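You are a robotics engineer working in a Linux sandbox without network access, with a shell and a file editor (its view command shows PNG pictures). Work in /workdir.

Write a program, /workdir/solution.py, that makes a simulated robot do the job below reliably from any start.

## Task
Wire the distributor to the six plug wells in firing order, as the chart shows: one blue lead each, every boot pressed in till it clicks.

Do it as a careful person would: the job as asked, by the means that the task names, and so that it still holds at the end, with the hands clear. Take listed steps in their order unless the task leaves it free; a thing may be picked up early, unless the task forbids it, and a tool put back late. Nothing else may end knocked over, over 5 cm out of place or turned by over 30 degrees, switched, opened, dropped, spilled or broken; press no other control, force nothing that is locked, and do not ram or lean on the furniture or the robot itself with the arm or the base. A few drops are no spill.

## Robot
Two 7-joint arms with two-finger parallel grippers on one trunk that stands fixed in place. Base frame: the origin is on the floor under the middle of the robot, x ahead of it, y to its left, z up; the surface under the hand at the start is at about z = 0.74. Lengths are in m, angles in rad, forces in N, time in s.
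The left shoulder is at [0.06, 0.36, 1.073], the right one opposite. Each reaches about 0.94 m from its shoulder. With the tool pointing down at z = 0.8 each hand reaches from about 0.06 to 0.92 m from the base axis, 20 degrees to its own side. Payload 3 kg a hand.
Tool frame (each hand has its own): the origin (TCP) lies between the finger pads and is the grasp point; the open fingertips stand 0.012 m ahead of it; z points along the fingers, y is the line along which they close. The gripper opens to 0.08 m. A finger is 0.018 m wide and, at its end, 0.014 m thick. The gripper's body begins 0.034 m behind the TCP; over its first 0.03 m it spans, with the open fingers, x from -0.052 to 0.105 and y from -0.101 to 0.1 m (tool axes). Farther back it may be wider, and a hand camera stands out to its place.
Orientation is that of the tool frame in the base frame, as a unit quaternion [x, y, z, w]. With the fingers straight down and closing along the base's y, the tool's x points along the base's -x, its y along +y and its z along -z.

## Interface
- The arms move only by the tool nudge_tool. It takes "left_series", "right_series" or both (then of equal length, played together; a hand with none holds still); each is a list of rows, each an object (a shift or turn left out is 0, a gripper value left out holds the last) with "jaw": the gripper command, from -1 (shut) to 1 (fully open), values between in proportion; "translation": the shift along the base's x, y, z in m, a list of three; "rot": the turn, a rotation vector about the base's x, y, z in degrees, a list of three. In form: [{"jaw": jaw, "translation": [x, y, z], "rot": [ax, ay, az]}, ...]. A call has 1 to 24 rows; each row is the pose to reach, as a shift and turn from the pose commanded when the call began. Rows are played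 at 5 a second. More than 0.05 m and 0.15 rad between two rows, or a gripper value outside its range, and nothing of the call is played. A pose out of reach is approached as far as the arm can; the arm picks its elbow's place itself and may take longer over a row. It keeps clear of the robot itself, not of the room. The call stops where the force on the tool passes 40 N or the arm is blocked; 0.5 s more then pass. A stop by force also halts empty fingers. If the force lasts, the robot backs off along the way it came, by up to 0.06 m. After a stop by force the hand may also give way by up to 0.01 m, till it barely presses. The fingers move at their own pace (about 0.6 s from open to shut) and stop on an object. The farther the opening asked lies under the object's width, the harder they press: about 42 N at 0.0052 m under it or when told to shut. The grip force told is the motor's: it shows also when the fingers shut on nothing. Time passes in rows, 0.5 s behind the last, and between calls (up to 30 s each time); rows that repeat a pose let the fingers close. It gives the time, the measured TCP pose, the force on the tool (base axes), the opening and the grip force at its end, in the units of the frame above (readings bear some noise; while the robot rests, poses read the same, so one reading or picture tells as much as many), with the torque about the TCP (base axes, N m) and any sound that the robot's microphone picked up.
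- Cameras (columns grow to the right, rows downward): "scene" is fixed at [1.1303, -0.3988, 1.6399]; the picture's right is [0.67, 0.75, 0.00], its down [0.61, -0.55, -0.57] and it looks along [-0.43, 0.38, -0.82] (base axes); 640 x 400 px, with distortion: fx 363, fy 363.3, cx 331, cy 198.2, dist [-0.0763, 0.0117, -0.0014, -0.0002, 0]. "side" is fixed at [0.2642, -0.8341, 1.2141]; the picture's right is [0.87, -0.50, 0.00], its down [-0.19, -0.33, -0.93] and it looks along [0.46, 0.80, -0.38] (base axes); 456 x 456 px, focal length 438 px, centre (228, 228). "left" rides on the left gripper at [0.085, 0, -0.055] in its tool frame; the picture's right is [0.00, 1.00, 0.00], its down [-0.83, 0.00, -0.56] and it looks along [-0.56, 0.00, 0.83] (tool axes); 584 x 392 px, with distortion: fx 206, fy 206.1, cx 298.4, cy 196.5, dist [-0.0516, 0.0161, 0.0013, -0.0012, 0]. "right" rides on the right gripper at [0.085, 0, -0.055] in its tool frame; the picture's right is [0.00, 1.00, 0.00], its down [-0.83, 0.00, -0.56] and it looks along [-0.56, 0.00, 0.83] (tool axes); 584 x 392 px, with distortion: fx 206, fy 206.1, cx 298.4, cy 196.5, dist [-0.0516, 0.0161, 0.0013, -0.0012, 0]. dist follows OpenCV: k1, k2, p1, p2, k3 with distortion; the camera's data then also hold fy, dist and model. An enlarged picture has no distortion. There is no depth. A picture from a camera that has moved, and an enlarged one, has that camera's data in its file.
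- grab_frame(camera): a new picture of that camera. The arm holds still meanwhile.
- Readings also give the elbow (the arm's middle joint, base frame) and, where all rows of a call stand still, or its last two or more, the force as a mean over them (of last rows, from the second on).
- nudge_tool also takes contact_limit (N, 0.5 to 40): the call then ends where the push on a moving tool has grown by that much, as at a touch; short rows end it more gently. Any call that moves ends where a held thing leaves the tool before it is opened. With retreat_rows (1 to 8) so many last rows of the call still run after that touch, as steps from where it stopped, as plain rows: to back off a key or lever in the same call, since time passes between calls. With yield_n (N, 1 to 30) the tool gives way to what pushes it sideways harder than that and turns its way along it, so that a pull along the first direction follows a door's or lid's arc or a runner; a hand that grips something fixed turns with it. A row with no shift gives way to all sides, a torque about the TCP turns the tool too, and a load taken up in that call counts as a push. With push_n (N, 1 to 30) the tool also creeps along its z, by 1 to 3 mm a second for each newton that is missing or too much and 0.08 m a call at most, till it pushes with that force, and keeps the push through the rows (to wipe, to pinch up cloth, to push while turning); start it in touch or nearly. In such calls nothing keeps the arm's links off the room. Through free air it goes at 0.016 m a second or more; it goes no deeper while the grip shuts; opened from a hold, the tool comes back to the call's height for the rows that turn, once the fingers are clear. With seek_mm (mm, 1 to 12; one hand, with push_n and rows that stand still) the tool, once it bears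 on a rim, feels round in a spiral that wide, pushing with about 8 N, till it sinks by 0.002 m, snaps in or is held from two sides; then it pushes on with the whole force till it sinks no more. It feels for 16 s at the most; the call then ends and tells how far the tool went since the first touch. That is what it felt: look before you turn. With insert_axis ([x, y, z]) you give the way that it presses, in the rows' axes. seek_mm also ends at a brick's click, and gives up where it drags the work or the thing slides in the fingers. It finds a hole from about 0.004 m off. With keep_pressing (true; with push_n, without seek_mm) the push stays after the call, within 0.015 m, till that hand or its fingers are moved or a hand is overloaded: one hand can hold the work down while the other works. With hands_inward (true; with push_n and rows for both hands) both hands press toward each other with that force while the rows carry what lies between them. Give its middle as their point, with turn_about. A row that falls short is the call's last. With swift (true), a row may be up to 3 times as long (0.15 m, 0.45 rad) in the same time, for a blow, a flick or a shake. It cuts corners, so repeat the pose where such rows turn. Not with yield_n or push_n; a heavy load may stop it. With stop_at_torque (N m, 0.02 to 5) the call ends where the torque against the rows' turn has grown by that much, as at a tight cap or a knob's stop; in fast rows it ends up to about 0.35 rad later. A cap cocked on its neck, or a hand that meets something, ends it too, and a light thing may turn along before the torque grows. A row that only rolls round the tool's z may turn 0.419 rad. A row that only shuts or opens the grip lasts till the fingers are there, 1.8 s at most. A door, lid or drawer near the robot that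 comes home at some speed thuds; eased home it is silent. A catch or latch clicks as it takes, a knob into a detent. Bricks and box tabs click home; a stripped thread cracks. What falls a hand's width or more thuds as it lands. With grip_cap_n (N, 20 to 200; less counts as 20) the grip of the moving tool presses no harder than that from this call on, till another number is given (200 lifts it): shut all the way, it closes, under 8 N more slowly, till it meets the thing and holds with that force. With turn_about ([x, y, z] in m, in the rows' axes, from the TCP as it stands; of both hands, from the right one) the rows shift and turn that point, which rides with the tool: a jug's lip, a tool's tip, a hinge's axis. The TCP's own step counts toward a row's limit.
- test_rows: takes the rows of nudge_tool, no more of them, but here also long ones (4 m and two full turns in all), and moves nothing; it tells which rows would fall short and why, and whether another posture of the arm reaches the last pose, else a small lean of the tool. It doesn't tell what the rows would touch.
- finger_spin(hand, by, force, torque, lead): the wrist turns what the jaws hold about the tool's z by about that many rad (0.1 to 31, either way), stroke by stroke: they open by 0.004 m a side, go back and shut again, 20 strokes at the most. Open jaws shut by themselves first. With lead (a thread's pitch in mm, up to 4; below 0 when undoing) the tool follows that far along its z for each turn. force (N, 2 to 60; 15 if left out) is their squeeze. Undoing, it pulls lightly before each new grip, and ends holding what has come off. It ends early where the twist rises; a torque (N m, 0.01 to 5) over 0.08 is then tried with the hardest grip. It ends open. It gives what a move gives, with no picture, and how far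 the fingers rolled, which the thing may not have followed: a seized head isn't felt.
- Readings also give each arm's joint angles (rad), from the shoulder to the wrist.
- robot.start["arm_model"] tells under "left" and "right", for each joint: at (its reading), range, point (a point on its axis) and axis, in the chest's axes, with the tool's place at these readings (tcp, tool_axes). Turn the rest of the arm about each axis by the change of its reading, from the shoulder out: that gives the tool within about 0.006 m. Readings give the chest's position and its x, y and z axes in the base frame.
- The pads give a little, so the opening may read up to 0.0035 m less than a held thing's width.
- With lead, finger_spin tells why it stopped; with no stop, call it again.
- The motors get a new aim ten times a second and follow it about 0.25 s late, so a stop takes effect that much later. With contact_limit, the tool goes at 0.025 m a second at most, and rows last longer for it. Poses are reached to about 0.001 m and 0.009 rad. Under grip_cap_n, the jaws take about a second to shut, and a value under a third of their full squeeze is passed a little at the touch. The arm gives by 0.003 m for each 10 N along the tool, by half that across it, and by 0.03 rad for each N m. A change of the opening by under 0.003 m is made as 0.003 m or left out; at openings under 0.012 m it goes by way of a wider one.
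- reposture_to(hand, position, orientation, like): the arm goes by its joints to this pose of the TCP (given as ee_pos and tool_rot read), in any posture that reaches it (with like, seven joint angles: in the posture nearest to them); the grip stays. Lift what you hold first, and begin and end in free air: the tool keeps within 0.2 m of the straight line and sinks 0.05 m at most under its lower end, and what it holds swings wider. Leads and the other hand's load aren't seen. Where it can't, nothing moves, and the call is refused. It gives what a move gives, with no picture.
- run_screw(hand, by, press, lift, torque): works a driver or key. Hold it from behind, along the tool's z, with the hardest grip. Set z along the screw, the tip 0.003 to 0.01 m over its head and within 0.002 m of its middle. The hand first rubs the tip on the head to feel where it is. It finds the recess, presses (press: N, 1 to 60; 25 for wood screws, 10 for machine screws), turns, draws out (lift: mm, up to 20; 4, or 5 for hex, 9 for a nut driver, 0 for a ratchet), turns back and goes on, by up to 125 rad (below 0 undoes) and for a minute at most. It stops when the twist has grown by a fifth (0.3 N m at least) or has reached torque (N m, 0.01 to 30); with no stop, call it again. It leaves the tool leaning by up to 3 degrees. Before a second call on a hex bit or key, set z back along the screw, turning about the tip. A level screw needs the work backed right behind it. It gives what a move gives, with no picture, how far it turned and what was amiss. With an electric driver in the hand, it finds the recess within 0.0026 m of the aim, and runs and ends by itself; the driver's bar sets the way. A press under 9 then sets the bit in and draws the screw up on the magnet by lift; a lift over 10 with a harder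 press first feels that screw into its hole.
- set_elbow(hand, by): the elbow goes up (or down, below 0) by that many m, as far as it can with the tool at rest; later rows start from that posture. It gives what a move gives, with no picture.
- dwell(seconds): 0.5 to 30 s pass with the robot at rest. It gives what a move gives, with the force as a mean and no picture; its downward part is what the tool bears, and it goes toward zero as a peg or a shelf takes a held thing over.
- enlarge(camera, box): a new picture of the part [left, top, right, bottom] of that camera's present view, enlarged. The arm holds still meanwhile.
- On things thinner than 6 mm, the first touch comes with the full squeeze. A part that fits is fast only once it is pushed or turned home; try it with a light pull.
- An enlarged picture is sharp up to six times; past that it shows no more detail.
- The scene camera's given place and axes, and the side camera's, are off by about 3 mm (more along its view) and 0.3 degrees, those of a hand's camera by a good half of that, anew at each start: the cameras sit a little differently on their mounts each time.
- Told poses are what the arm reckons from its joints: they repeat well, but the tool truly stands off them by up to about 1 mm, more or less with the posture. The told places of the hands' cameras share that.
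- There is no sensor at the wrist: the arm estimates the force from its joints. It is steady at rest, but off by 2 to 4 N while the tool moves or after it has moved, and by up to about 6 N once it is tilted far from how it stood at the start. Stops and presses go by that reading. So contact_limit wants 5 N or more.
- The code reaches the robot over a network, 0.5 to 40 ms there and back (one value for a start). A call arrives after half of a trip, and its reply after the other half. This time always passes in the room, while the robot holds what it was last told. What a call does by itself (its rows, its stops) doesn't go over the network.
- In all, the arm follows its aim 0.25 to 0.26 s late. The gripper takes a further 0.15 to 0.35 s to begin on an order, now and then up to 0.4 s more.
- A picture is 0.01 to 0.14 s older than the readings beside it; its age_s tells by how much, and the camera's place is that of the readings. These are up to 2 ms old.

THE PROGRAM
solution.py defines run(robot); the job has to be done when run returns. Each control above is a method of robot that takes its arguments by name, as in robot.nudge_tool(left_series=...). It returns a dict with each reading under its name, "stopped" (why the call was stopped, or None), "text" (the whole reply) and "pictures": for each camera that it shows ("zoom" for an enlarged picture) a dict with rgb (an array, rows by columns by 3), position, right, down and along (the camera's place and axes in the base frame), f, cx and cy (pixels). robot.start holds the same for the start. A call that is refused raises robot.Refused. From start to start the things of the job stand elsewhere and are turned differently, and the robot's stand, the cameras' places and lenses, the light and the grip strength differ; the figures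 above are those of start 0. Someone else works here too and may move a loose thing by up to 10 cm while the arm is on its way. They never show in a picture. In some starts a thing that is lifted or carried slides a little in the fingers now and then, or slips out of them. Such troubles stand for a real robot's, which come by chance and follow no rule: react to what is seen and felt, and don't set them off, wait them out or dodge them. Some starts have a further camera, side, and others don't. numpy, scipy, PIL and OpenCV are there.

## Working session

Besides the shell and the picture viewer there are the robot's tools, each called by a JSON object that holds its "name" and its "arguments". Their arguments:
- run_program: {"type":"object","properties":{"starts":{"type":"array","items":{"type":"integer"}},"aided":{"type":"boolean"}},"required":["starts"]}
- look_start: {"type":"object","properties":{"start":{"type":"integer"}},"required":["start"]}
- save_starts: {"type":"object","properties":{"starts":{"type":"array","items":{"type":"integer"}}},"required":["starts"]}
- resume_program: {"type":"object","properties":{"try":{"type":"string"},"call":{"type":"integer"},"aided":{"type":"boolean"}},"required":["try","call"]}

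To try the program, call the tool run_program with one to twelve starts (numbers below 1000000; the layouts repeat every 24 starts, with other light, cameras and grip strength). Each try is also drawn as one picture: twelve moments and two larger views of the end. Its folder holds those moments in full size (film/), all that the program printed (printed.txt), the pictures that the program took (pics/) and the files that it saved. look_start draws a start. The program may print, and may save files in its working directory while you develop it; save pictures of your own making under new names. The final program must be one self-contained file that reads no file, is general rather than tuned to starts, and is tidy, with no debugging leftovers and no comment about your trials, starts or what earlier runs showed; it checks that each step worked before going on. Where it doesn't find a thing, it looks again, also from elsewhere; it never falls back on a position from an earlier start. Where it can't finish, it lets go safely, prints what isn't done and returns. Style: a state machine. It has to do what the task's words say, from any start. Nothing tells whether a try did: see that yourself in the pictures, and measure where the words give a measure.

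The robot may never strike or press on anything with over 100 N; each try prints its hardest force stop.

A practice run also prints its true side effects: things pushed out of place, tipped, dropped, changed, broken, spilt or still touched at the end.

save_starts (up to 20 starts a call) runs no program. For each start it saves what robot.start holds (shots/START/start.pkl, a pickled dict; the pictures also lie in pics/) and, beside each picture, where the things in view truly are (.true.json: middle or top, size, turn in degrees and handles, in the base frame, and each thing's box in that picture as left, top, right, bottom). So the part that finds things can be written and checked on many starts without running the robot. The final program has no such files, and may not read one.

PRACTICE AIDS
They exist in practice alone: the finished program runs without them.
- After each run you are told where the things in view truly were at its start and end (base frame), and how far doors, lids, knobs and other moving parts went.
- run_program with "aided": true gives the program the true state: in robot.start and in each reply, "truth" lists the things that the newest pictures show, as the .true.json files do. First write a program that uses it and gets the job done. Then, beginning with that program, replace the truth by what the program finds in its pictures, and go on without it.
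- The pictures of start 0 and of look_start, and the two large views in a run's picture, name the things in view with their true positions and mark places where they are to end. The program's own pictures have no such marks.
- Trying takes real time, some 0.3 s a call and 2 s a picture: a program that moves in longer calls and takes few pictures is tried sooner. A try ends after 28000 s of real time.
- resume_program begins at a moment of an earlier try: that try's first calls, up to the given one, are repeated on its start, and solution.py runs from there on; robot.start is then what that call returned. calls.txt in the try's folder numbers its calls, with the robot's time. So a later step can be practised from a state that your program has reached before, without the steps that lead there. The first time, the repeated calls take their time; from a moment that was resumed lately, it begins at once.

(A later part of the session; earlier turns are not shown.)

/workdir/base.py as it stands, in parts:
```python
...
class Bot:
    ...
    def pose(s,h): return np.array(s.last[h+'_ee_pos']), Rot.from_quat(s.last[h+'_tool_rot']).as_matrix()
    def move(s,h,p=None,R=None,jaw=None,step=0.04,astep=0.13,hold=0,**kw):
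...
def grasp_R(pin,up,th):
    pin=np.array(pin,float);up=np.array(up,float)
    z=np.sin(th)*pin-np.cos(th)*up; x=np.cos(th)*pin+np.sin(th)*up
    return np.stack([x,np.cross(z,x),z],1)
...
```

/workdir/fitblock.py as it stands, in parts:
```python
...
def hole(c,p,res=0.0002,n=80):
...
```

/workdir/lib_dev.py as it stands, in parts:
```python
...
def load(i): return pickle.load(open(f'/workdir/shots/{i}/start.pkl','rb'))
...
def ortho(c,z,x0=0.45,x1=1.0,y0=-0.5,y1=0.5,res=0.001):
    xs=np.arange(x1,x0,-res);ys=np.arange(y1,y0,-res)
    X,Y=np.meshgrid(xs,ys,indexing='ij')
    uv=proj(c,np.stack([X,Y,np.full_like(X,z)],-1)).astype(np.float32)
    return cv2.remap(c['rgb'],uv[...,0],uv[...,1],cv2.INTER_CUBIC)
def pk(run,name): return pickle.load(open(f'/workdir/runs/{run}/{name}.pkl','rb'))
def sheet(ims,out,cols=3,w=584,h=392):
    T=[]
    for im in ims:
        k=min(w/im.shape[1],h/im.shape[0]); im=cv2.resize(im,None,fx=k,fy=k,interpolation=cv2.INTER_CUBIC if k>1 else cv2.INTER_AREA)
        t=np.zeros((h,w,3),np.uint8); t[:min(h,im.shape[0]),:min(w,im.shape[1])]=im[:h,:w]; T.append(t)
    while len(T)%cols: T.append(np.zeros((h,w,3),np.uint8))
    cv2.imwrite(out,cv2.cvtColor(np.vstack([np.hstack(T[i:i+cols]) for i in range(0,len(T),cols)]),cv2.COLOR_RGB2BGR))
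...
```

{"name": "run_program", "arguments": {"starts": [0]}}

```text
start 0: the program ran to its end; ended at 91 s after 63 calls; force stops 0; side effects: none; picture: runs/007_start0/film.png
truly, at the start (base frame, m): ignition lead middle [0.716, -0.222, 0.745]; lead boot middle [0.566, -0.231, 0.749], turned -84.0 degrees; lead boot middle [0.865, -0.201, 0.749], turned -84.0 degrees; ignition lead middle [0.717, -0.282, 0.745]; lead boot middle [0.566, -0.28, 0.749], turned -88.0 degrees; lead boot middle [0.867, -0.271, 0.749], turned -88.0 degrees; ignition lead middle [0.767, -0.36, 0.745]; lead boot middle [0.616, -0.367, 0.749], turned -85.0 degrees; lead boot middle [0.916, -0.34, 0.749], turned -85.0 degrees; ignition lead middle [0.717, 0.216, 0.745]; lead boot middle [0.566, 0.212, 0.749], turned -91.0 degrees; lead boot middle [0.867, 0.208, 0.749], turned -91.0 degrees; ignition lead middle [0.709, 0.265, 0.745]; lead boot middle [0.559, 0.249, 0.749], turned -86.0 degrees; lead boot middle [0.86, 0.269, 0.749], turned -86.0 degrees; ignition lead middle [0.724, 0.327, 0.745]
truly, at the end (base frame, m): ignition lead middle [0.716, -0.222, 0.745]; lead boot middle [0.566, -0.231, 0.749], turned -84.0 degrees; lead boot middle [0.865, -0.201, 0.749], turned -84.0 degrees; ignition lead middle [0.717, -0.282, 0.745]; lead boot middle [0.566, -0.28, 0.749], turned -88.0 degrees; lead boot middle [0.867, -0.271, 0.749], turned -88.0 degrees; ignition lead middle [0.767, -0.36, 0.745]; lead boot middle [0.616, -0.367, 0.749], turned -85.0 degrees; lead boot middle [0.916, -0.34, 0.749], turned -85.0 degrees; ignition lead middle [0.717, 0.216, 0.745]; lead boot middle [0.566, 0.212, 0.749], turned -91.0 degrees; lead boot middle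 [0.867, 0.208, 0.749], turned -91.0 degrees; ignition lead middle [0.752, 0.048, 0.876]; lead boot middle [0.67, 0.098, 0.842], turned 180.0 degrees; lead boot middle [0.848, -0.008, 0.791], turned -64.0 degrees; ignition lead middle [0.724, 0.327, 0.745]
-0.0034, 0.0005, -0.013]', 'heard: snap', 'stopped in row 3 (left hand): it sank and bears again, or is held from two sides; the commanded pose is now the measured one']
   pull -0.0131 [1.8, 2.9, -4.0] 0.0175 []
   pull -0.013 [2.2, 3.8, -10.9] 0.0175 []
   pull -0.0099 [1.4, 4.1, -11.1] 0.0175 []
   pull -0.0045 [-1.8, 5.9, -4.5] 0.0175 []
(0, 0.003) 8.2 [-0.0005  0.0006 -0.0131] [-1.1, 3.5, 0.3] stopped in row 3 (left hand): it sank and bears again, or is held from two sides; the commanded pose is now the measured one ['the left tool went since the first touch: [-0.0009, -0.0023, -0.013]', 'heard: snap', 'stopped in row 3 (left hand): it sank and bears again, or is held from two sides; the commanded pose is now the measured one']
   pull -0.0131 [0.3, 3.5, -3.4] 0.0175 []
   pull -0.013 [0.8, 4.4, -9.8] 0.0175 []
   pull -0.0101 [0.2, 4.8, -11.4] 0.0175 []
   pull -0.0033 [-2.6, 5.3, -2.1] 0.0175 ['heard: pop']
(-0.004, 0) 6.6 [-0.0005  0.0008 -0.0132] [-1.9, 1.4, 1.2] stopped in row 3 (left hand): it sank and bears again, or is held from two sides; the commanded pose is now the measured one ['the left tool went since the first touch: [0.0031, 0.0007, -0.0129]', 'heard: snap', 'stopped in row 3 (left hand): it sank and bears again, or is held from two sides; the commanded pose is now the measured one']
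   pull -0.0132 [-0.3, 1.3, -2.9] 0.0175 []
   pull -0.0131 [0.0, 2.3, -9.6] 0.0175 []
   pull -0.0102 [-2.1, 2.4, -10.7] 0.0175 []
   pull -0.0049 [-0.9, 4.5, -6.4] 0.0175 []
(0, -0.005) 9.0 [-0.0006  0.0008 -0.013 ] [0.8, 1.4, -2.0] stopped in row 3 (left hand): it sank and bears again, or is held from two sides; the commanded pose is now the measured one ['the left tool went since the first touch: [-0.0009, 0.0055, -0.0131]', 'heard: snap', 'stopped in row 3 (left hand): it sank and bears again, or is held from two sides; the commanded pose is now the measured one']
   pull -0.013 [0.7, 2.0, -4.5] 0.0175 []
   pull -0.0129 [1.3, 2.7, -11.3] 0.0175 []
   pull -0.0103 [-0.4, 3.4, -11.8] 0.0175 []
   pull -0.005 [-1.9, 2.4, -4.5] 0.0175 []
(0.005, 0.004) 12.5 [-0.0006  0.0009 -0.0132] [-1.3, 2.7, -1.0] stopped in row 3 (left hand): it sank and bears again, or is held from two sides; the commanded pose is now the measured one ['the left tool went since the first touch: [-0.0058, -0.0034, -0.013]', 'heard: snap', 'stopped in row 3 (left hand): it sank and bears again, or is held from two sides; the commanded pose is now the measured one']
191.4639871120453
```

```bash
cd /workdir; cut -c1-520 runs/007_start0/printed.txt | head -22; python3 -c "
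from lib_dev import *
sheet([pk('007_start0',n)['rgb'] for n in 'g0 g1 g3 s0 s1 r0 s2 g6 s3'.split()],'v/a.png',w=520,h=360)"
```

```text
0.0175 42.3 []
(0, 0) 3.7 [-0.0005  0.0008 -0.013 ] [0.1, 2.7, -1.7] stopped in row 3 (left hand): it sank and bears again, or is held from two sides; the commanded pose is now the measured one ['the left tool went since the first touch: [0.0, 0.0005, -0.0095]', 'heard: snap', 'stopped in row 3 (left hand): it sank and bears again, or is held from two sides; the commanded pose is now the measured one']
   pull -0.0129 [0.7, 3.0, -5.0] 0.0175 []
   pull -0.0129 [1.4, 3.7, -11.8] 0.0175 []
   pull -0.0101 [-0.5, 5.5, -11.6] 0.0175 []
   pull -0.0048 [-1.5, 5.3, -3.6] 0.0175 []
(0.002, 0) 5.5 [-0.0008  0.0011 -0.0131] [0.9, 3.0, 0.0] stopped in row 3 (left hand): it sank and bears again, or is held from two sides; the commanded pose is now the measured one ['the left tool went since the first touch: [-0.0034, 0.0005, -0.013]', 'heard: snap', 'stopped in row 3 (left hand): it sank and bears again, or is held from two sides; the commanded pose is now the measured one']
   pull -0.0131 [1.8, 2.9, -4.0] 0.0175 []
   pull -0.013 [2.2, 3.8, -10.9] 0.0175 []
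   pull -0.0099 [1.4, 4.1, -11.1] 0.0175 []
   pull -0.0045 [-1.8, 5.9, -4.5] 0.0175 []
(0, 0.003) 8.2 [-0.0005  0.0006 -0.0131] [-1.1, 3.5, 0.3] stopped in row 3 (left hand): it sank and bears again, or is held from two sides; the commanded pose is now the measured one ['the left tool went since the first touch: [-0.0009, -0.0023, -0.013]', 'heard: snap', 'stopped in row 3 (left hand): it sank and bears again, or is held from two sides; the commanded pose is now the measured one']
   pull -0.0131 [0.3, 3.5, -3.4] 0.0175 []
   pull -0.013 [0.8, 4.4, -9.8] 0.0175 []
   pull -0.0101 [0.2, 4.8, -11.4] 0.0175 []
   pull -0.0033 [-2.6, 5.3, -2.1] 0.0175 ['heard: pop']
(-0.004, 0) 6.6 [-0.0005  0.0008 -0.0132] [-1.9, 1.4, 1.2] stopped in row 3 (left hand): it sank and bears again, or is held from two sides; the commanded pose is now the measured one ['the left tool went since the first touch: [0.0031, 0.0007, -0.0129]', 'heard: snap', 'stopped in row 3 (left hand): it sank and bears again, or is held from two sides; the commanded pose is now the measured one']
   pull -0.0132 [-0.3, 1.3, -2.9] 0.0175 []
   pull -0.0131 [0.0, 2.3, -9.6] 0.0175 []
   pull -0.0102 [-2.1, 2.4, -10.7] 0.0175 []
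   pull -0.0049 [-0.9, 4.5, -6.4] 0.0175 []
(0, -0.005) 9.0 [-0.0006  0.0008 -0.013 ] [0.8, 1.4, -2.0] stopped in row 3 (left hand): it sank and bears again, or is held from two sides; the commanded pose is now the measured one ['the left tool went since the first touch: [-0.0009, 0.0055, -0.0131]', 'heard: snap', 'stopped in row 3 (left hand): it sank and bears again, or is held from two sides; the commanded pose is now the measured one']
```

View /workdir/v/a.png

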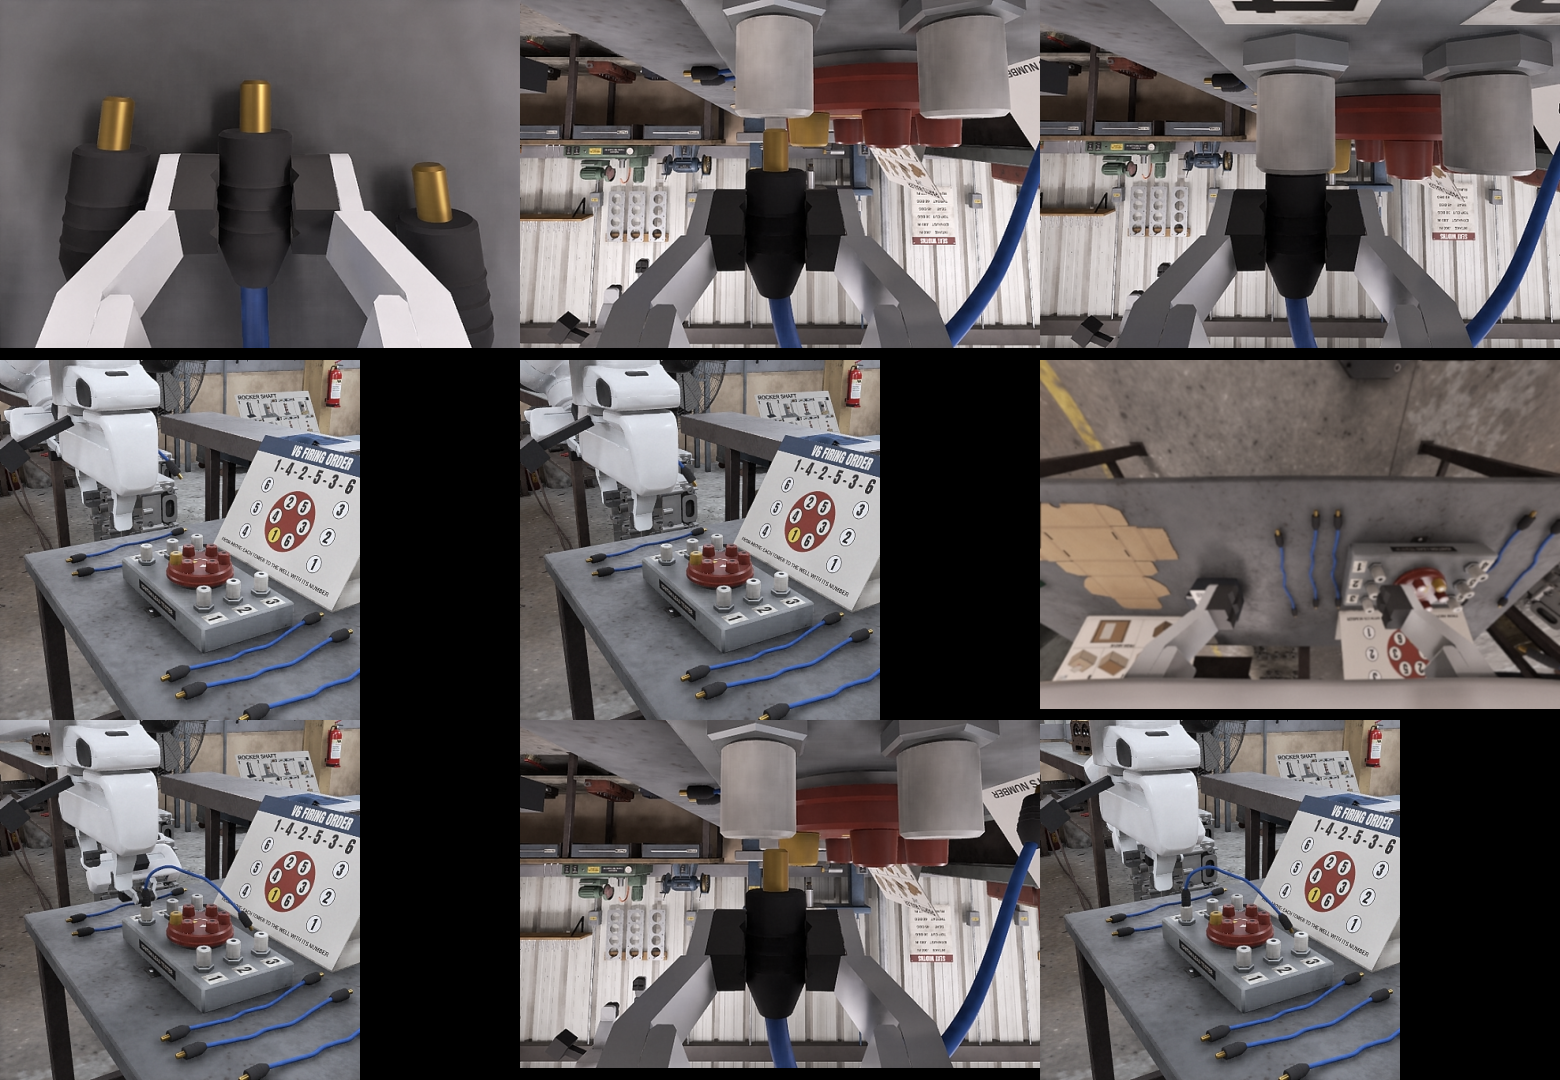

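```bash
cd /workdir; cat > kin.py <<'E'
import numpy as np
from scipy.spatial.transform import Rotation as Rot
class Arm:
    def __init__(s, model, chest):
        s.at=np.array(model['at']); s.lo,s.hi=np.array(model['range']).T
        s.point=np.array(model['point'])+chest; s.axis=np.array(model['axis']); s.axis/=np.linalg.norm(s.axis,axis=1,keepdims=True)
        s.tcp=np.array(model['tcp'])+chest; s.tool=Rot.from_matrix(np.array(model['tool_axes']).T).as_matrix()
        s.K=np.array([np.cross(np.eye(3),a) for a in s.axis])
    def forward(s,q):
        n=len(q); R=np.tile(np.eye(3),(n,1,1)); t=np.zeros((n,3)); P=[];A=[]
        for j in range(7):
            P.append(R@s.point[j]+t); A.append(R@s.axis[j])
            a=(q[:,j]-s.at[j])[:,None,None]; K=s.K[j]
            R=R@(np.eye(3)+np.sin(a)*K+(1-np.cos(a))*(K@K)); t=P[-1]-R@s.point[j]
        return R@s.tcp+t,R@s.tool,np.stack(P,1),np.stack(A,1)
    def solve(s,p,R,q,steps=60):
        q=np.array(q,float); mid=(s.lo+s.hi)/2; half=(s.hi-s.lo)/2
        for k in range(steps):
            pp,RR,P,A=s.forward(q)
            e=np.c_[p-pp,0.3*Rot.from_matrix(R@RR.transpose(0,2,1)).as_rotvec()]
            J=np.concatenate([np.cross(A,pp[:,None]-P),0.3*A],2).transpose(0,2,1)
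            Ji=J.transpose(0,2,1)@np.linalg.inv(J@J.transpose(0,2,1)+2e-4*np.eye(6))
            g=(np.exp(-(q-s.lo)/0.3)-np.exp(-(s.hi-q)/0.3))*0.3*(k<steps-10)
            d=(Ji@(e-(J@g[...,None])[...,0])[...,None])[...,0]+g
            d/=np.maximum(1,np.abs(d).max(1,keepdims=True)/0.3)
            q=np.clip(q+d,s.lo,s.hi)
        margin=np.minimum(q-s.lo,s.hi-q).min(1)
        return q,np.where(np.linalg.norm(e,axis=1)<0.002,margin,-1)
E
python3 - <<'E'
from lib_dev import *
from kin import *
from base import grasp_R
np.set_printoptions(precision=2,suppress=True,linewidth=170)
s=load(0); a=Arm(s['arm_model']['left'],np.array(s['chest position']))
print(a.forward(np.array([[1.105,-0.197,-0.534,2.487,1.365,0.721,-2.082]]))[0])
rng=np.random.default_rng(0)
seeds=np.array([[0.3,0.5,0.2,2.0,0,0.8,0.3],[1.0,0.8,-0.6,2.1,-0.7,0.2,1.4],[-0.3,0.9,0.9,2.1,0.8,0.2,-0.5],[-0.8,1.3,1.2,2.3,-2.4,1.2,1.8],[-0.8,1.3,1.2,2.3,2.4,1.2,-2.5]])
for x,y in [(0.45,0.0),(0.45,-0.15),(0.45,0.1),(0.6,0),(0.78,-0.05),(0.78,0.1)]:
  for hd in (-25,0,25):
    h=np.array([-np.cos(np.radians(hd)),np.sin(np.radians(hd)),0]); R=grasp_R([0,0,-1],h,np.radians(42))
    q,m=a.solve(np.array([x,y,0.86]),R,seeds); P=a.forward(q)[2]
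    print(x,y,hd,m,q[1],P[1,3],P[1,4])
# block + red blob
for i in range(24):
    s=load(i);best=[]
    for n in ('left','right','scene'):
        o=ortho(s['pictures'][n],0.822,0.3,0.9,-0.3,0.3,0.002).astype(float)
        red=((o[...,0]-o[...,1])>0.25*o[...,0]+5)&((o[...,0]-o[...,2])>0.25*o[...,0]+5)
        r=np.hypot(*np.meshgrid(np.arange(-45,46),np.arange(-45,46)))*0.002
        k=(r<0.063)/np.sum(r<0.063)-((r>0.072)&(r<0.09))/np.sum((r>0.072)&(r<0.09))
        sc=cv2.filter2D(red.astype(np.float32),-1,k);u,v=np.unravel_index(sc.argmax(),sc.shape)
        best.append((round(float(sc.max()),2),round(0.9-u*0.002,3),round(0.3-v*0.002,3)))
    print(i,[tuple(map(float,b)) for b in best])
E
```

```text
[[0.45 0.02 1.05]]
0.45 0.0 -25 [ 0.64  0.64 -1.   -1.   -1.  ] [ 2.22  1.05 -1.18  2.39  0.32  0.34  1.39] [-0.05  0.08  1.2 ] [0.26 0.01 0.99]
0.45 0.0 0 [ 0.38  0.38  0.42  0.08 -1.  ] [ 2.1   0.89 -1.1   2.56  0.19 -0.2   1.13] [-0.01  0.09  1.24] [0.27 0.08 0.97]
0.45 0.0 25 [-1.   -1.   -1.    0.31  0.26] [ 1.71  0.69 -0.87  2.62  0.01 -0.58  0.71] [0.09 0.11 1.28] [0.29 0.14 0.95]
0.45 -0.15 -25 [ 0.51  0.53 -1.   -1.   -1.  ] [ 2.07  1.14 -1.11  1.9   0.2   0.66  1.54] [-0.02  0.06  1.17] [ 0.27 -0.14  1.  ]
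0.45 -0.15 0 [ 0.72  0.72 -1.    0.05 -1.  ] [ 2.05  1.01 -1.06  2.13  0.07  0.15  1.32] [-0.01  0.07  1.21] [ 0.28 -0.06  0.98]
0.45 -0.15 25 [0.26 0.26 0.21 0.26 0.53] [ 1.86  0.87 -0.92  2.24 -0.07 -0.32  1.  ] [0.04 0.08 1.24] [ 0.31 -0.    0.96]
0.45 0.1 -25 [ 0.38  0.39  0.08 -1.   -1.  ] [ 2.22  0.98 -1.18  2.64  0.44  0.1   1.23] [-0.05  0.09  1.22] [0.26 0.1  0.98]
0.45 0.1 0 [ 0.11  0.11  0.07  0.13 -1.  ] [ 1.98  0.8  -1.08  2.78  0.18 -0.46  1.02] [0.03 0.1  1.27] [0.27 0.18 0.96]
0.45 0.1 25 [-1.   -1.   -1.    0.29 -1.  ] [ 1.42  0.54 -0.75  2.83 -0.03 -0.58  0.49] [0.15 0.16 1.31] [0.27 0.23 0.95]
0.6 0 -25 [ 0.68  0.67 -1.    0.01 -1.  ] [ 1.73  1.06 -1.07  2.05  0.14  0.28  1.35] [0.08 0.06 1.19] [0.41 0.01 0.98]
0.6 0 0 [0.37 0.37 0.29 0.21 0.32] [ 1.58  0.92 -0.97  2.2  -0.06 -0.2   1.11] [0.12 0.08 1.23] [0.42 0.08 0.97]
0.6 0 25 [0.04 0.04 0.03 0.45 0.45] [ 1.1   0.7  -0.54  2.23 -0.12 -0.54  0.51] [0.22 0.15 1.27] [0.43 0.13 0.94]
0.78 -0.05 -25 [ 0.55  0.55  0.47  0.26 -1.  ] [ 1.04  1.18 -0.71  1.18 -0.26  0.6   1.46] [0.27 0.11 1.13] [ 0.6  -0.04  0.99]
0.78 -0.05 0 [ 0.66  0.67  0.52  0.44 -1.  ] [ 0.93  1.06 -0.58  1.39 -0.47  0.14  1.24] [0.28 0.14 1.17] [0.61 0.03 0.98]
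0.78 -0.05 25 [ 0.44  0.49  0.45  0.59 -1.  ] [ 0.51  1.   -0.13  1.35 -0.94 -0.08  1.02] [0.34 0.22 1.17] [0.64 0.1  0.96]
0.78 0.1 -25 [ 0.67  0.67  0.53  0.2  -1.  ] [ 1.1   1.06 -0.86  1.66 -0.15  0.22  1.32] [0.25 0.12 1.18] [0.59 0.11 0.98]
0.78 0.1 0 [0.39 0.39 0.43 0.41 0.19] [ 0.88  0.94 -0.68  1.75 -0.4  -0.18  1.07] [0.29 0.17 1.21] [0.6  0.18 0.97]
0.78 0.1 25 [0.27 0.25 0.27 0.62 0.61] [ 0.33  0.86 -0.13  1.71 -0.67 -0.33  0.59] [0.34 0.27 1.22] [0.62 0.23 0.94]
0 [(0.8, 0.722, -0.014), (0.66, 0.714, -0.042), (0.89, 0.734, -0.022)]
1 [(0.83, 0.526, -0.068), (0.84, 0.528, -0.076), (0.87, 0.546, -0.074)]
2 [(0.42, 0.716, -0.066), (0.49, 0.718, -0.084), (0.87, 0.742, -0.072)]
3 [(0.79, 0.622, -0.014), (0.83, 0.628, -0.028), (0.65, 0.614, -0.042)]
4 [(0.82, 0.626, 0.036), (0.72, 0.618, 0.018), (0.58, 0.594, 0.09)]
5 [(0.82, 0.628, -0.064), (0.78, 0.62, -0.084), (0.87, 0.642, -0.064)]
6 [(0.54, 0.718, 0.086), (0.78, 0.72, 0.068), (0.92, 0.736, 0.078)]
7 [(0.47, 0.614, -0.116), (0.75, 0.62, -0.124), (0.75, 0.626, -0.138)]
8 [(0.84, 0.622, 0.034), (0.77, 0.624, 0.02), (0.43, 0.646, 0.016)]
9 [(0.81, 0.532, -0.014), (0.83, 0.524, -0.03), (0.91, 0.53, -0.026)]
10 [(0.8, 0.622, -0.012), (0.75, 0.622, -0.036), (0.87, 0.64, -0.024)]
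11 [(0.87, 0.524, 0.034), (0.8, 0.532, 0.018), (0.85, 0.526, 0.032)]
12 [(0.8, 0.628, -0.064), (0.81, 0.622, -0.08), (0.72, 0.622, -0.058)]
13 [(0.8, 0.674, 0.042), (0.48, 0.666, 0.022), (0.65, 0.648, -0.012)]
14 [(0.83, 0.53, -0.068), (0.81, 0.524, -0.078), (0.9, 0.538, -0.07)]
15 [(0.82, 0.576, -0.014), (0.81, 0.578, -0.028), (0.75, 0.572, 0.0)]
16 [(0.77, 0.518, -0.112), (0.82, 0.526, -0.128), (0.64, 0.5, -0.174)]
17 [(0.53, 0.544, -0.014), (0.8, 0.532, -0.032), (0.74, 0.52, 0.006)]
18 [(0.46, 0.616, -0.112), (0.45, 0.62, -0.13), (0.59, 0.598, -0.062)]
19 [(0.82, 0.532, -0.016), (0.81, 0.526, -0.03), (0.9, 0.538, -0.028)]
20 [(0.82, 0.578, 0.038), (0.81, 0.578, 0.02), (0.9, 0.594, 0.02)]
21 [(0.83, 0.622, 0.032), (0.82, 0.628, 0.018), (0.55, 0.614, 0.066)]
22 [(0.84, 0.578, 0.086), (0.84, 0.574, 0.074), (0.74, 0.566, 0.098)]
23 [(0.76, 0.668, -0.018), (0.81, 0.67, -0.032), (0.55, 0.688, -0.042)]
```

```bash
mkdir -p /workdir/src; cd /workdir/src; cat > a_head.py <<'E'
"""Wires the distributor to the six plug wells, one lead after the other.

The hand on the well's side lifts a lead by one boot and the other hand takes the
hanging end out of the air. That end goes into the tower, the first into the well.
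"""
import cv2
import numpy as np
from scipy.optimize import least_squares
from scipy.spatial.transform import Rotation

X, Y, Z = np.eye(3)
HANDS = ("left", "right")
SIDE = {"left": 1.0, "right": -1.0}
OTHER = {"left": "right", "right": "left"}
FINGERS_DOWN = np.diag([-1.0, 1.0, -1.0])
CAMERA_AT = np.array([0.085, 0.0, -0.055])
TABLE_Z = 0.74

# The chart: towers clockwise from the yellow one, wells 1-3 right and 4-6 left.
FIRING_ORDER = (1, 4, 2, 5, 3, 6)

# The tester, from the middle of its foot.
BLOCK_HALF = np.array([0.093, 0.175])
BLOCK_HEIGHT = 0.046
CAP_RADIUS, CAP_HEIGHT = 0.065, 0.082
TOWER_RING, TOWER_HEIGHT = 0.046, 0.102
WELLS = {n + 1: np.array([0.06 * (n % 3 - 1), 0.118 if n > 2 else -0.118, 0.09]) for n in range(6)}
HOLE_RADIUS, SOCKET_RADIUS = 0.0045, 0.012

# A boot, along its axis from its middle toward the pin.
TIP, FACE, WAIST, TAIL = 0.0245, 0.0105, -0.0135, -0.0245
PIN_RADIUS, BOOT_RADIUS, NECK_RADIUS, CABLE_RADIUS = 0.004, 0.009, 0.0045, 0.003
PLUG_DEPTH = 0.013


def unit(v):
    v = np.asarray(v, float)
    return v / np.maximum(np.linalg.norm(v, axis=-1, keepdims=True), 1e-9)


def turn(axis, degrees):
    return Rotation.from_rotvec(unit(axis) * np.radians(degrees)).as_matrix()


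def angle_between(a, b):
    return np.degrees(np.arccos(np.clip(np.sum(unit(a) * unit(b), -1), -1, 1)))


def ramp(value, low, high):
    return np.clip((value - low) / (high - low), 0, 1)


def grid(*axes):
    return np.stack(np.meshgrid(*axes, indexing="ij"), -1)


E
cat > b_view.py <<'E'
# ---------------------------------------------------------------- pictures

class View:
    """A picture with its camera's place, corrected for the mounting error."""

    def __init__(self, picture, mount=np.zeros(6), gains=np.ones(3)):
        self.picture = picture
        self.place(mount)
        self.rgb = cv2.GaussianBlur(picture["rgb"].astype(np.float32), (0, 0), 0.7) * gains.astype(np.float32)
        r, g, b = self.rgb.transpose(2, 0, 1)
        total = r + g + b + 20
        self.grey = (r + g + b) / 3
        self.blue = ramp((b - r) / total, 0.17, 0.31)
        self.brass = ramp((g - b) / total, 0.045, 0.11) * ramp((r - g) / total, 0.0, 0.04)
        self.red = ramp((r - g) / total, 0.08, 0.18) * (1 - self.brass)
        self.shade = -np.log(self.grey + 8)

    def place(self, mount):
        axes = np.stack([self.picture[k] for k in ("right", "down", "along")], 1)
        self.position = self.picture["position"] + axes @ mount[:3]
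        self.axes = axes @ Rotation.from_rotvec(mount[3:]).as_matrix()

    def project(self, points):
        p = self.picture
        local = (np.asarray(points) - self.position) @ self.axes
        depth = np.maximum(local[..., 2], 1e-3)
        x, y = local[..., 0] / depth, local[..., 1] / depth
        if "dist" in p:
            k1, k2, p1, p2, k3 = p["dist"]
            r = np.minimum(x * x + y * y, 4.0)
            gain = 1 + k1 * r + k2 * r ** 2 + k3 * r ** 3
            x, y = (x * gain + 2 * p1 * x * y + p2 * (r + 2 * x * x),
                    y * gain + p1 * (r + 2 * y * y) + 2 * p2 * x * y)
        return np.stack([p["f"] * x + p["cx"], p.get("fy", p["f"]) * y + p["cy"]], -1)

    def rays(self, pixels):
        """Lines of sight of an enlarged picture, which has no distortion."""
        p = self.picture
        xy = (np.asarray(pixels, float) - [p["cx"], p["cy"]]) / p["f"]
        return unit(np.concatenate([xy, np.ones_like(xy[..., :1])], -1) @ self.axes.T)

    def shows(self, points, border=0):
        uv = self.project(points)
        return np.all((uv >= border) & (uv <= np.array(self.grey.shape[::-1]) - 1 - border), -1)

    def sample(self, image, points):
        """The image's values where a two-dimensional array of points appears."""
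        uv = np.clip(self.project(points), -1e4, 1e4).astype(np.float32)
        return cv2.remap(image, uv[..., 0], uv[..., 1], cv2.INTER_LINEAR, borderMode=cv2.BORDER_REPLICATE)


def white_gains(picture):
    """Channel gains that make the mostly grey workshop neutral."""
    rgb = picture["rgb"].reshape(-1, 3).astype(float) + 1
    grey = rgb.mean(1, keepdims=True)
    return np.median((grey / rgb)[(grey[:, 0] > 40) & (grey[:, 0] < 230)], 0)


def level_patch(centre, half, step):
    """A level square of points round a centre."""
    ticks = np.arange(-round(half / step), round(half / step) + 1) * step
    return centre + grid(ticks, ticks, [0.0])[:, :, 0]


E
cat > c_block.py <<'E'
# ---------------------------------------------------------------- the tester

class Tester:
    """The block's foot, its turn, and the bearing of the yellow tower (degrees)."""

    def __init__(self, foot, yaw, first_tower):
        self.foot, self.yaw, self.first_tower = np.array(foot, float), yaw, first_tower
        self.axes = turn(Z, yaw)

    def well(self, number):
        return self.foot + self.axes @ WELLS[number]

    def tower(self, number):
        bearing = self.first_tower - 60 * FIRING_ORDER.index(number)
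        return self.foot + turn(Z, bearing) @ X * TOWER_RING + Z * TOWER_HEIGHT

    def sockets(self):
        return np.array([self.tower(n) for n in WELLS] + [self.well(n) for n in WELLS])


def cap_candidates(views):
    """Places where the pictures agree on a red disc of the cap's size, best first."""
    step = 0.003
    points = level_patch(np.array([0.6, 0.0, TABLE_Z + CAP_HEIGHT]), 0.42, step)
    radius = np.linalg.norm(level_patch(np.zeros(3), 1.4 * CAP_RADIUS, step), axis=-1)
    disc, ring = radius < CAP_RADIUS, (radius > 1.1 * CAP_RADIUS) & (radius < 1.4 * CAP_RADIUS)
    kernel = disc / disc.sum() - ring / ring.sum()
    votes = np.zeros(points.shape[:2], np.float32)
    for view in views:
        red = view.sample(view.red, points) * view.shows(points)
        votes += np.maximum(cv2.filter2D(red, -1, kernel), 0) ** 2
    found = []
    while votes.max() > 0.1 and len(found) < 3:
        best = points[np.unravel_index(votes.argmax(), votes.shape)]
        found.append(np.array([best[0], best[1], TABLE_Z]))
        votes[np.linalg.norm(points - best, axis=-1) < 0.09] = 0
    return found


def hole_response(view, points, step):
    """How much each point of a level patch looks like the middle of a socket's hole."""
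    offset = (np.linalg.norm(level_patch(np.zeros(3), 0.007, step), axis=-1) - HOLE_RADIUS) / max(step, 0.0004)
    weight = np.exp(-offset ** 2 / 2)
    kernel = weight * (offset - np.average(offset, weights=weight))
    response = cv2.filter2D(-view.sample(view.shade, points), -1, kernel / np.abs(kernel).sum())
    return response * view.shows(points, 8)


def match_tester(view, foot):
    """The tester near a guessed foot, from the pattern of its twelve holes, or None."""
    step, reach, half = 0.001, 45, 200

    def best_fit(height, patterns):
        response = hole_response(view, level_patch(foot + Z * height, half * step, step), step)
        response = cv2.dilate(np.clip(response, 0, 0.15), np.ones((3, 3), np.uint8))
        response = cv2.GaussianBlur(response, (0, 0), 0.8)
        sums = np.array([sum(response[i - reach:i + reach + 1, j - reach:j + reach + 1]
                             for i, j in np.rint(pattern[:, :2] / step).astype(int) + half)
                         for pattern in patterns])
        return sums / 6

    yaws, bearings = np.arange(-45, 45, 0.5), np.arange(0, 60, 1.5)
    wells = best_fit(WELLS[1][2], [np.array(list(WELLS.values())) @ turn(Z, yaw).T for yaw in yaws])
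    towers = best_fit(TOWER_HEIGHT, [np.array([turn(Z, b + 60 * k) @ X * TOWER_RING for k in range(6)])
                                     for b in bearings])
    both = wells.max(0) + towers.max(0)
    i, j = np.unravel_index(both.argmax(), both.shape)
    if wells[:, i, j].max() < 0.07:
        return None
    foot = foot + np.array([i - reach, j - reach, 0]) * step
    six = bearings[towers[:, i, j].argmax()] + 60 * np.arange(6)
    rim = np.array([turn(Z, a) @ X * 0.008 for a in range(0, 360, 20)])
    tops = np.array([foot + turn(Z, b) @ X * TOWER_RING + Z * TOWER_HEIGHT for b in six])
    yellow = view.sample(view.brass, np.concatenate([tops[:, None] + rim, tops[:, None] + rim - 0.008 * Z], 1)).mean(1)
    if yellow.max() < 0.2 + np.sort(yellow)[-2]:
        return None
    return Tester(foot, yaws[wells[:, i, j].argmax()], six[yellow.argmax()])


def hole_pixels(view, tester):
    """The socket holes that a picture shows clearly: (socket index, pixel)."""
    step, found = 0.0002, []
    for index, socket in enumerate(tester.sockets()):
        points = level_patch(socket, 0.014, step)
        response = hole_response(view, points, step)[35:-35, 35:-35]
        if response.max() > 0.1:
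            i, j = np.unravel_index(response.argmax(), response.shape)
            found.append((index, view.project(points[i + 35, j + 35])))
    return found


def calibrate(tester, sightings):
    """Fits the tester and both hand cameras' mounting errors to (hand, view, holes) sightings."""

    def unpack(v):
        return (Tester(tester.foot + v[:3], tester.yaw + np.degrees(v[3]), tester.first_tower + np.degrees(v[4])),
                {"left": v[5:11], "right": v[11:17]})

    def residuals(v):
        fitted, mounts = unpack(v)
        sockets = fitted.sockets()
        errors = [[(fitted.foot[2] - TABLE_Z) / 0.0003]]
        for hand, view, holes in sightings:
            view.place(mounts[hand])
            for index, pixel in holes:
                scale = np.linalg.norm(sockets[index] - view.position) / view.picture["f"]
                errors.append((view.project(sockets[index]) - pixel) * scale / 0.0005)
        errors += [mount / np.repeat([0.0015, 0.002], 3) for mount in mounts.values()]
        return np.concatenate(errors)

    return unpack(least_squares(residuals, np.zeros(17), loss="soft_l1", x_scale=0.001).x)


E
cat > ../exp.py <<'E'
def run(robot):
    b=Bot(robot); t=time.time()
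    pics=robot.start['pictures']; gains={k:white_gains(p) for k,p in pics.items()}
    cands=cap_candidates([View(p,gains=gains[k]) for k,p in pics.items()]); foot=cands[0]
    data=dict(start=robot.start,cal=[],side={},chart=[])
    def look(h,pts):
        p,R=b.pose(h); c0=pics[h]; p0=np.array(robot.start[h+'_ee_pos']); R0=Rot.from_quat(robot.start[h+'_tool_rot']).as_matrix(); M=R@R0.T
        c=dict(c0,position=p+M@(c0['position']-p0),**{k:M@c0[k] for k in('right','down','along')})
        uv=View(c).project(np.array(pts)); lo=np.maximum(uv.min(0),0); hi=np.minimum(uv.max(0),[584,392])
        return robot.enlarge(camera=h,box=[int(lo[0]),int(lo[1]),int(hi[0]),int(hi[1])])['pictures']['zoom']
    def cam(h,off,yaw,pitch):
        s=SIDE[h]; R=turn(Z,-s*yaw)@turn(Y,pitch)@FINGERS_DOWN
        b.move(h,foot+np.array(off)*[1,s,1]-R@CAMERA_AT,R,step=0.048,astep=0.145)
    for h in HANDS: cam(h,(-0.2,0.33,0.38),0,5)
    for h in HANDS:
        s=SIDE[h]
        box=foot+grid([-0.22,0.33],[s*0.12,s*0.52],[0]).reshape(-1,3)
        v=[look(h,box)]
        cam(h,(-0.16,0.2,0.33),0,5); v.append(look(h,box)); data['side'][h]=v
        for off,yaw,pitch in [((-0.14,0.03,0.31),0,8),((-0.04,0.15,0.31),80,8),((-0.03,0.27,0.28),85,-22)]:
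            cam(h,off,yaw,pitch); data['cal'].append((h,look(h,foot+grid([-0.09,0.09],[-0.15,0.15],[0.09]).reshape(-1,3))))
        cam(h,(-0.17,0.12,0.33),10,-25); data['chart'].append(look(h,foot+grid([0.1,0.36],[-0.24,0.24],[0,0.33]).reshape(-1,3)))
        cam(h,(-0.2,0.33,0.38),0,5); print(b.last[h+'_joint angles'])
    pickle.dump(data,open('data.pkl','wb'))
    T=match_tester(View(data['cal'][0][1],gains=gains['left']),foot)
    S=[(h,View(p,gains=gains[h])) for h,p in data['cal']]; S=[(h,v,hole_pixels(v,T)) for h,v in S]
    T,m=calibrate(T,S)
    print(len(cands),np.round(foot,3),np.round(T.foot,4),round(T.yaw,2),round(T.first_tower,2),[len(s[2]) for s in S],{k:np.round(x*1000,1).tolist() for k,x in m.items()},round(time.time()-t))
E
cd ..; cat src/a_head.py src/b_view.py src/c_block.py base.py exp.py > solution.py
```

```text
(no output)
```

{"name": "run_program", "arguments": {"starts": [1,2,17,21]}}

```text
start 1: the program ran to its end; ended at 28 s after 26 calls; force stops 0; side effects: none; picture: runs/008_start1/film.png
truly, at the start (base frame, m): ignition lead middle [0.489, -0.299, 0.745]; lead boot middle [0.338, -0.305, 0.749], turned -88.0 degrees; lead boot middle [0.636, -0.272, 0.749], turned -80.0 degrees; ignition lead middle [0.492, -0.402, 0.745]; lead boot middle [0.347, -0.361, 0.749], turned -100.0 degrees; lead boot middle [0.637, -0.445, 0.749], turned -112.0 degrees; ignition lead middle [0.605, -0.319, 0.749]; lead boot middle [0.465, -0.262, 0.749], turned -107.0 degrees; lead boot middle [0.746, -0.371, 0.749], turned -115.0 degrees; ignition lead middle [0.508, 0.137, 0.745]; lead boot middle [0.359, 0.117, 0.749], turned -87.0 degrees; lead boot middle [0.658, 0.157, 0.749], turned -78.0 degrees; ignition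 lead middle [0.478, 0.221, 0.745]; lead boot middle [0.327, 0.212, 0.749], turned -89.0 degrees; lead boot middle [0.628, 0.218, 0.749], turned -89.0 degrees; ignition lead middle [0.614, 0.254, 0.745]
truly, at the end (base frame, m): ignition lead middle [0.489, -0.299, 0.745]; lead boot middle [0.338, -0.305, 0.749], turned -88.0 degrees; lead boot middle [0.636, -0.272, 0.749], turned -80.0 degrees; ignition lead middle [0.492, -0.402, 0.745]; lead boot middle [0.347, -0.361, 0.749], turned -100.0 degrees; lead boot middle [0.637, -0.445, 0.749], turned -112.0 degrees; ignition lead middle [0.605, -0.319, 0.749]; lead boot middle [0.465, -0.262, 0.749], turned -107.0 degrees; lead boot middle [0.746, -0.371, 0.749], turned -115.0 degrees; ignition lead middle [0.508, 0.137, 0.745]; lead boot middle [0.359, 0.117, 0.749], turned -87.0 degrees; lead boot middle [0.658, 0.157, 0.749], turned -78.0 degrees; ignition lead middle [0.478, 0.221, 0.745]; lead boot middle [0.327, 0.212, 0.749], turned -89.0 degrees; lead boot middle [0.628, 0.218, 0.749], turned -89.0 degrees; ignition lead middle [0.614, 0.254, 0.745]
[-0.094, -0.534, 0.342, 2.588, 0.206, 1.154, 0.105]
[-0.393, -0.562, 0.26, 2.62, 0.136, 1.157, -0.241]
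2 [ 0.531 -0.072  0.74 ] [ 0.5301 -0.0685  0.7399] 0.28 150.29 [11, 12, 12, 11, 12, 11] {'left': [1.2, -0.2, 5.7, 1.0, 2.4, -1.7], 'right': [-0.4, -2.0, -1.9, -1.9, 2.4, 0.8]} 42

start 2: the program ran to its end; ended at 29 s after 26 calls; force stops 0; side effects: none; picture: runs/008_start2/film.png
truly, at the start (base frame, m): ignition lead middle [0.694, -0.263, 0.746]; lead boot middle [0.544, -0.242, 0.75], turned -97.0 degrees; lead boot middle [0.844, -0.274, 0.75], turned -97.0 degrees; ignition lead middle [0.752, -0.291, 0.745]; lead boot middle [0.608, -0.334, 0.749], turned -71.0 degrees; lead boot middle [0.892, -0.236, 0.749], turned -71.0 degrees; ignition lead middle [0.751, -0.442, 0.745]; lead boot middle [0.6, -0.448, 0.749], turned -85.0 degrees; lead boot middle [0.9, -0.424, 0.749], turned -85.0 degrees; ignition lead middle [0.709, 0.152, 0.745]; lead boot middle [0.56, 0.13, 0.749], turned -84.0 degrees; lead boot middle [0.859, 0.162, 0.749], turned -84.0 degrees; ignition lead middle [0.681, 0.256, 0.745]; lead boot middle [0.547, 0.187, 0.749], turned -65.0 degrees; lead boot middle [0.819, 0.313, 0.755], turned -65.0 degrees; ignition lead middle [0.791, 0.315, 0.745]
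truly, at the end (base frame, m): ignition lead middle [0.694, -0.263, 0.746]; lead boot middle [0.544, -0.242, 0.75], turned -97.0 degrees; lead boot middle [0.844, -0.274, 0.75], turned -97.0 degrees; ignition lead middle [0.752, -0.291, 0.745]; lead boot middle [0.608, -0.334, 0.749], turned -71.0 degrees; lead boot middle [0.892, -0.236, 0.749], turned -71.0 degrees; ignition lead middle [0.751, -0.442, 0.745]; lead boot middle [0.6, -0.448, 0.749], turned -85.0 degrees; lead boot middle [0.9, -0.424, 0.749], turned -85.0 degrees; ignition lead middle [0.709, 0.152, 0.745]; lead boot middle [0.56, 0.13, 0.749], turned -84.0 degrees; lead boot middle [0.859, 0.162, 0.749], turned -84.0 degrees; ignition lead middle [0.681, 0.256, 0.745]; lead boot middle [0.547, 0.187, 0.749], turned -65.0 degrees; lead boot middle [0.819, 0.313, 0.755], turned -65.0 degrees; ignition lead middle [0.791, 0.315, 0.745]
[0.187, 0.082, -0.01, 1.983, 0.014, 1.161, 0.169]
[-0.138, 0.056, 0.068, 2.018, -0.005, 1.15, -0.066]
2 [ 0.726 -0.069  0.74 ] [ 0.7315 -0.0725  0.7408] -0.06 149.81 [11, 10, 11, 10, 11, 9] {'left': [2.9, 2.2, -0.7, 0.7, -1.1, -1.3], 'right': [0.2, 0.8, -2.0, -2.7, 0.6, 1.5]} 45

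start 17: the program ran to its end; ended at 25 s after 26 calls; force stops 0; side effects: none; picture: runs/008_start17/film.png
truly, at the start (base frame, m): ignition lead middle [0.568, -0.33, 0.75]; lead boot middle [0.484, -0.454, 0.749], turned 147.0 degrees; lead boot middle [0.678, -0.23, 0.749], turned 131.0 degrees; ignition lead middle [0.62, -0.318, 0.745]; lead boot middle [0.469, -0.315, 0.749], turned -90.0 degrees; lead boot middle [0.77, -0.307, 0.749], turned -88.0 degrees; ignition lead middle [0.54, -0.383, 0.745]; lead boot middle [0.393, -0.419, 0.749], turned -74.0 degrees; lead boot middle [0.682, -0.335, 0.749], turned -74.0 degrees; ignition lead middle [0.51, 0.208, 0.745]; lead boot middle [0.359, 0.194, 0.749], turned -89.0 degrees; lead boot middle [0.66, 0.215, 0.749], turned -84.0 degrees; ignition lead middle [0.485, 0.256, 0.745]; lead boot middle [0.335, 0.244, 0.749], turned -88.0 degrees; lead boot middle [0.636, 0.257, 0.749], turned -88.0 degrees; ignition lead middle [0.485, 0.365, 0.745]
truly, at the end (base frame, m): ignition lead middle [0.568, -0.33, 0.75]; lead boot middle [0.484, -0.454, 0.749], turned 147.0 degrees; lead boot middle [0.678, -0.23, 0.749], turned 131.0 degrees; ignition lead middle [0.62, -0.318, 0.745]; lead boot middle [0.469, -0.315, 0.749], turned -90.0 degrees; lead boot middle [0.77, -0.307, 0.749], turned -88.0 degrees; ignition lead middle [0.54, -0.383, 0.745]; lead boot middle [0.393, -0.419, 0.749], turned -74.0 degrees; lead boot middle [0.682, -0.335, 0.749], turned -74.0 degrees; ignition lead middle [0.51, 0.208, 0.745]; lead boot middle [0.359, 0.194, 0.749], turned -89.0 degrees; lead boot middle [0.66, 0.215, 0.749], turned -84.0 degrees; ignition lead middle [0.485, 0.256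, 0.745]; lead boot middle [0.335, 0.244, 0.749], turned -88.0 degrees; lead boot middle [0.636, 0.257, 0.749], turned -88.0 degrees; ignition lead middle [0.485, 0.365, 0.745]
[-0.25, -0.578, 0.361, 2.615, 0.218, 1.169, -0.049]
[-0.354, -0.586, 0.351, 2.621, 0.206, 1.173, -0.154]
2 [ 0.531 -0.021  0.74 ] [ 0.5309 -0.021   0.7401] -0.02 149.98 [12, 12, 12, 10, 12, 10] {'left': [-0.5, 0.6, 1.1, 0.2, -1.5, 2.8], 'right': [0.1, -1.6, -1.0, -3.1, 0.4, -2.0]} 41

start 21: the program ran to its end; ended at 28 s after 26 calls; force stops 0; side effects: none; picture: runs/008_start21/film.png
truly, at the start (base frame, m): ignition lead middle [0.624, -0.192, 0.745]; lead boot middle [0.479, -0.236, 0.749], turned -68.0 degrees; lead boot middle [0.769, -0.15, 0.749], turned -79.0 degrees; ignition lead middle [0.588, -0.192, 0.747]; lead boot middle [0.454, -0.122, 0.751], turned -25.0 degrees; lead boot middle [0.723, -0.26, 0.751], turned 150.0 degrees; ignition lead middle [0.596, -0.337, 0.745]; lead boot middle [0.454, -0.285, 0.749], turned -108.0 degrees; lead boot middle [0.741, -0.377, 0.749], turned -108.0 degrees; ignition lead middle [0.642, 0.252, 0.745]; lead boot middle [0.492, 0.243, 0.749], turned -89.0 degrees; lead boot middle [0.793, 0.248, 0.749], turned -89.0 degrees; ignition lead middle [0.59, 0.327, 0.745]; lead boot middle [0.44, 0.32, 0.749], turned -90.0 degrees; lead boot middle [0.741, 0.321, 0.749], turned -90.0 degrees; ignition lead middle [0.68, 0.373, 0.745]
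truly, at the end (base frame, m): ignition lead middle [0.624, -0.192, 0.745]; lead boot middle [0.479, -0.236, 0.749], turned -68.0 degrees; lead boot middle [0.769, -0.15, 0.749], turned -79.0 degrees; ignition lead middle [0.588, -0.192, 0.747]; lead boot middle [0.454, -0.122, 0.751], turned -25.0 degrees; lead boot middle [0.723, -0.26, 0.751], turned 150.0 degrees; ignition lead middle [0.596, -0.337, 0.745]; lead boot middle [0.454, -0.285, 0.749], turned -108.0 degrees; lead boot middle [0.741, -0.377, 0.749], turned -108.0 degrees; ignition lead middle [0.642, 0.252, 0.745]; lead boot middle [0.492, 0.243, 0.749], turned -89.0 degrees; lead boot middle [0.793, 0.248, 0.749], turned -89.0 degrees; ignition lead middle [0.59, 0.327, 0.745]; lead boot middle [0.44, 0.32, 0.749], turned -90.0 degrees; lead boot middle [0.741, 0.321, 0.749], turned -90.0 degrees; ignition lead middle [0.68, 0.373, 0.745]
[-0.264, -0.258, 0.255, 2.363, 0.077, 1.114, -0.052]
[-0.183, -0.248, 0.295, 2.351, 0.091, 1.117, 0.056]
3 [0.624 0.027 0.74 ] [0.629  0.0293 0.7402] 0.01 150.0 [11, 12, 12, 11, 12, 9] {'left': [0.2, 2.3, 3.7, -0.8, -0.4, 1.5], 'right': [-0.6, -0.9, -2.5, 0.6, 0.1, 0.2]} 43
```

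```bash
cd /workdir; ls runs
```

```text
003_start0
004_start0
005_start0
006_start0
007_start0
008_start1
008_start17
008_start2
008_start21
```

```bash
cd /workdir; python3 -c "
from lib_dev import *
ims=[]
for s in (1,17,21):
    d=pk(f'008_start{s}','data'); ims+=[d['side']['right'][0]['rgb'],d['side']['right'][1]['rgb'],d['chart'][s%3%2]['rgb']]
sheet(ims,'v/a.png'); print([i.shape for i in ims])"
```

```text
[(391, 584, 3), (391, 584, 3), (391, 584, 3), (391, 584, 3), (391, 584, 3), (391, 584, 3), (391, 584, 3), (391, 584, 3), (391, 584, 3)]
```

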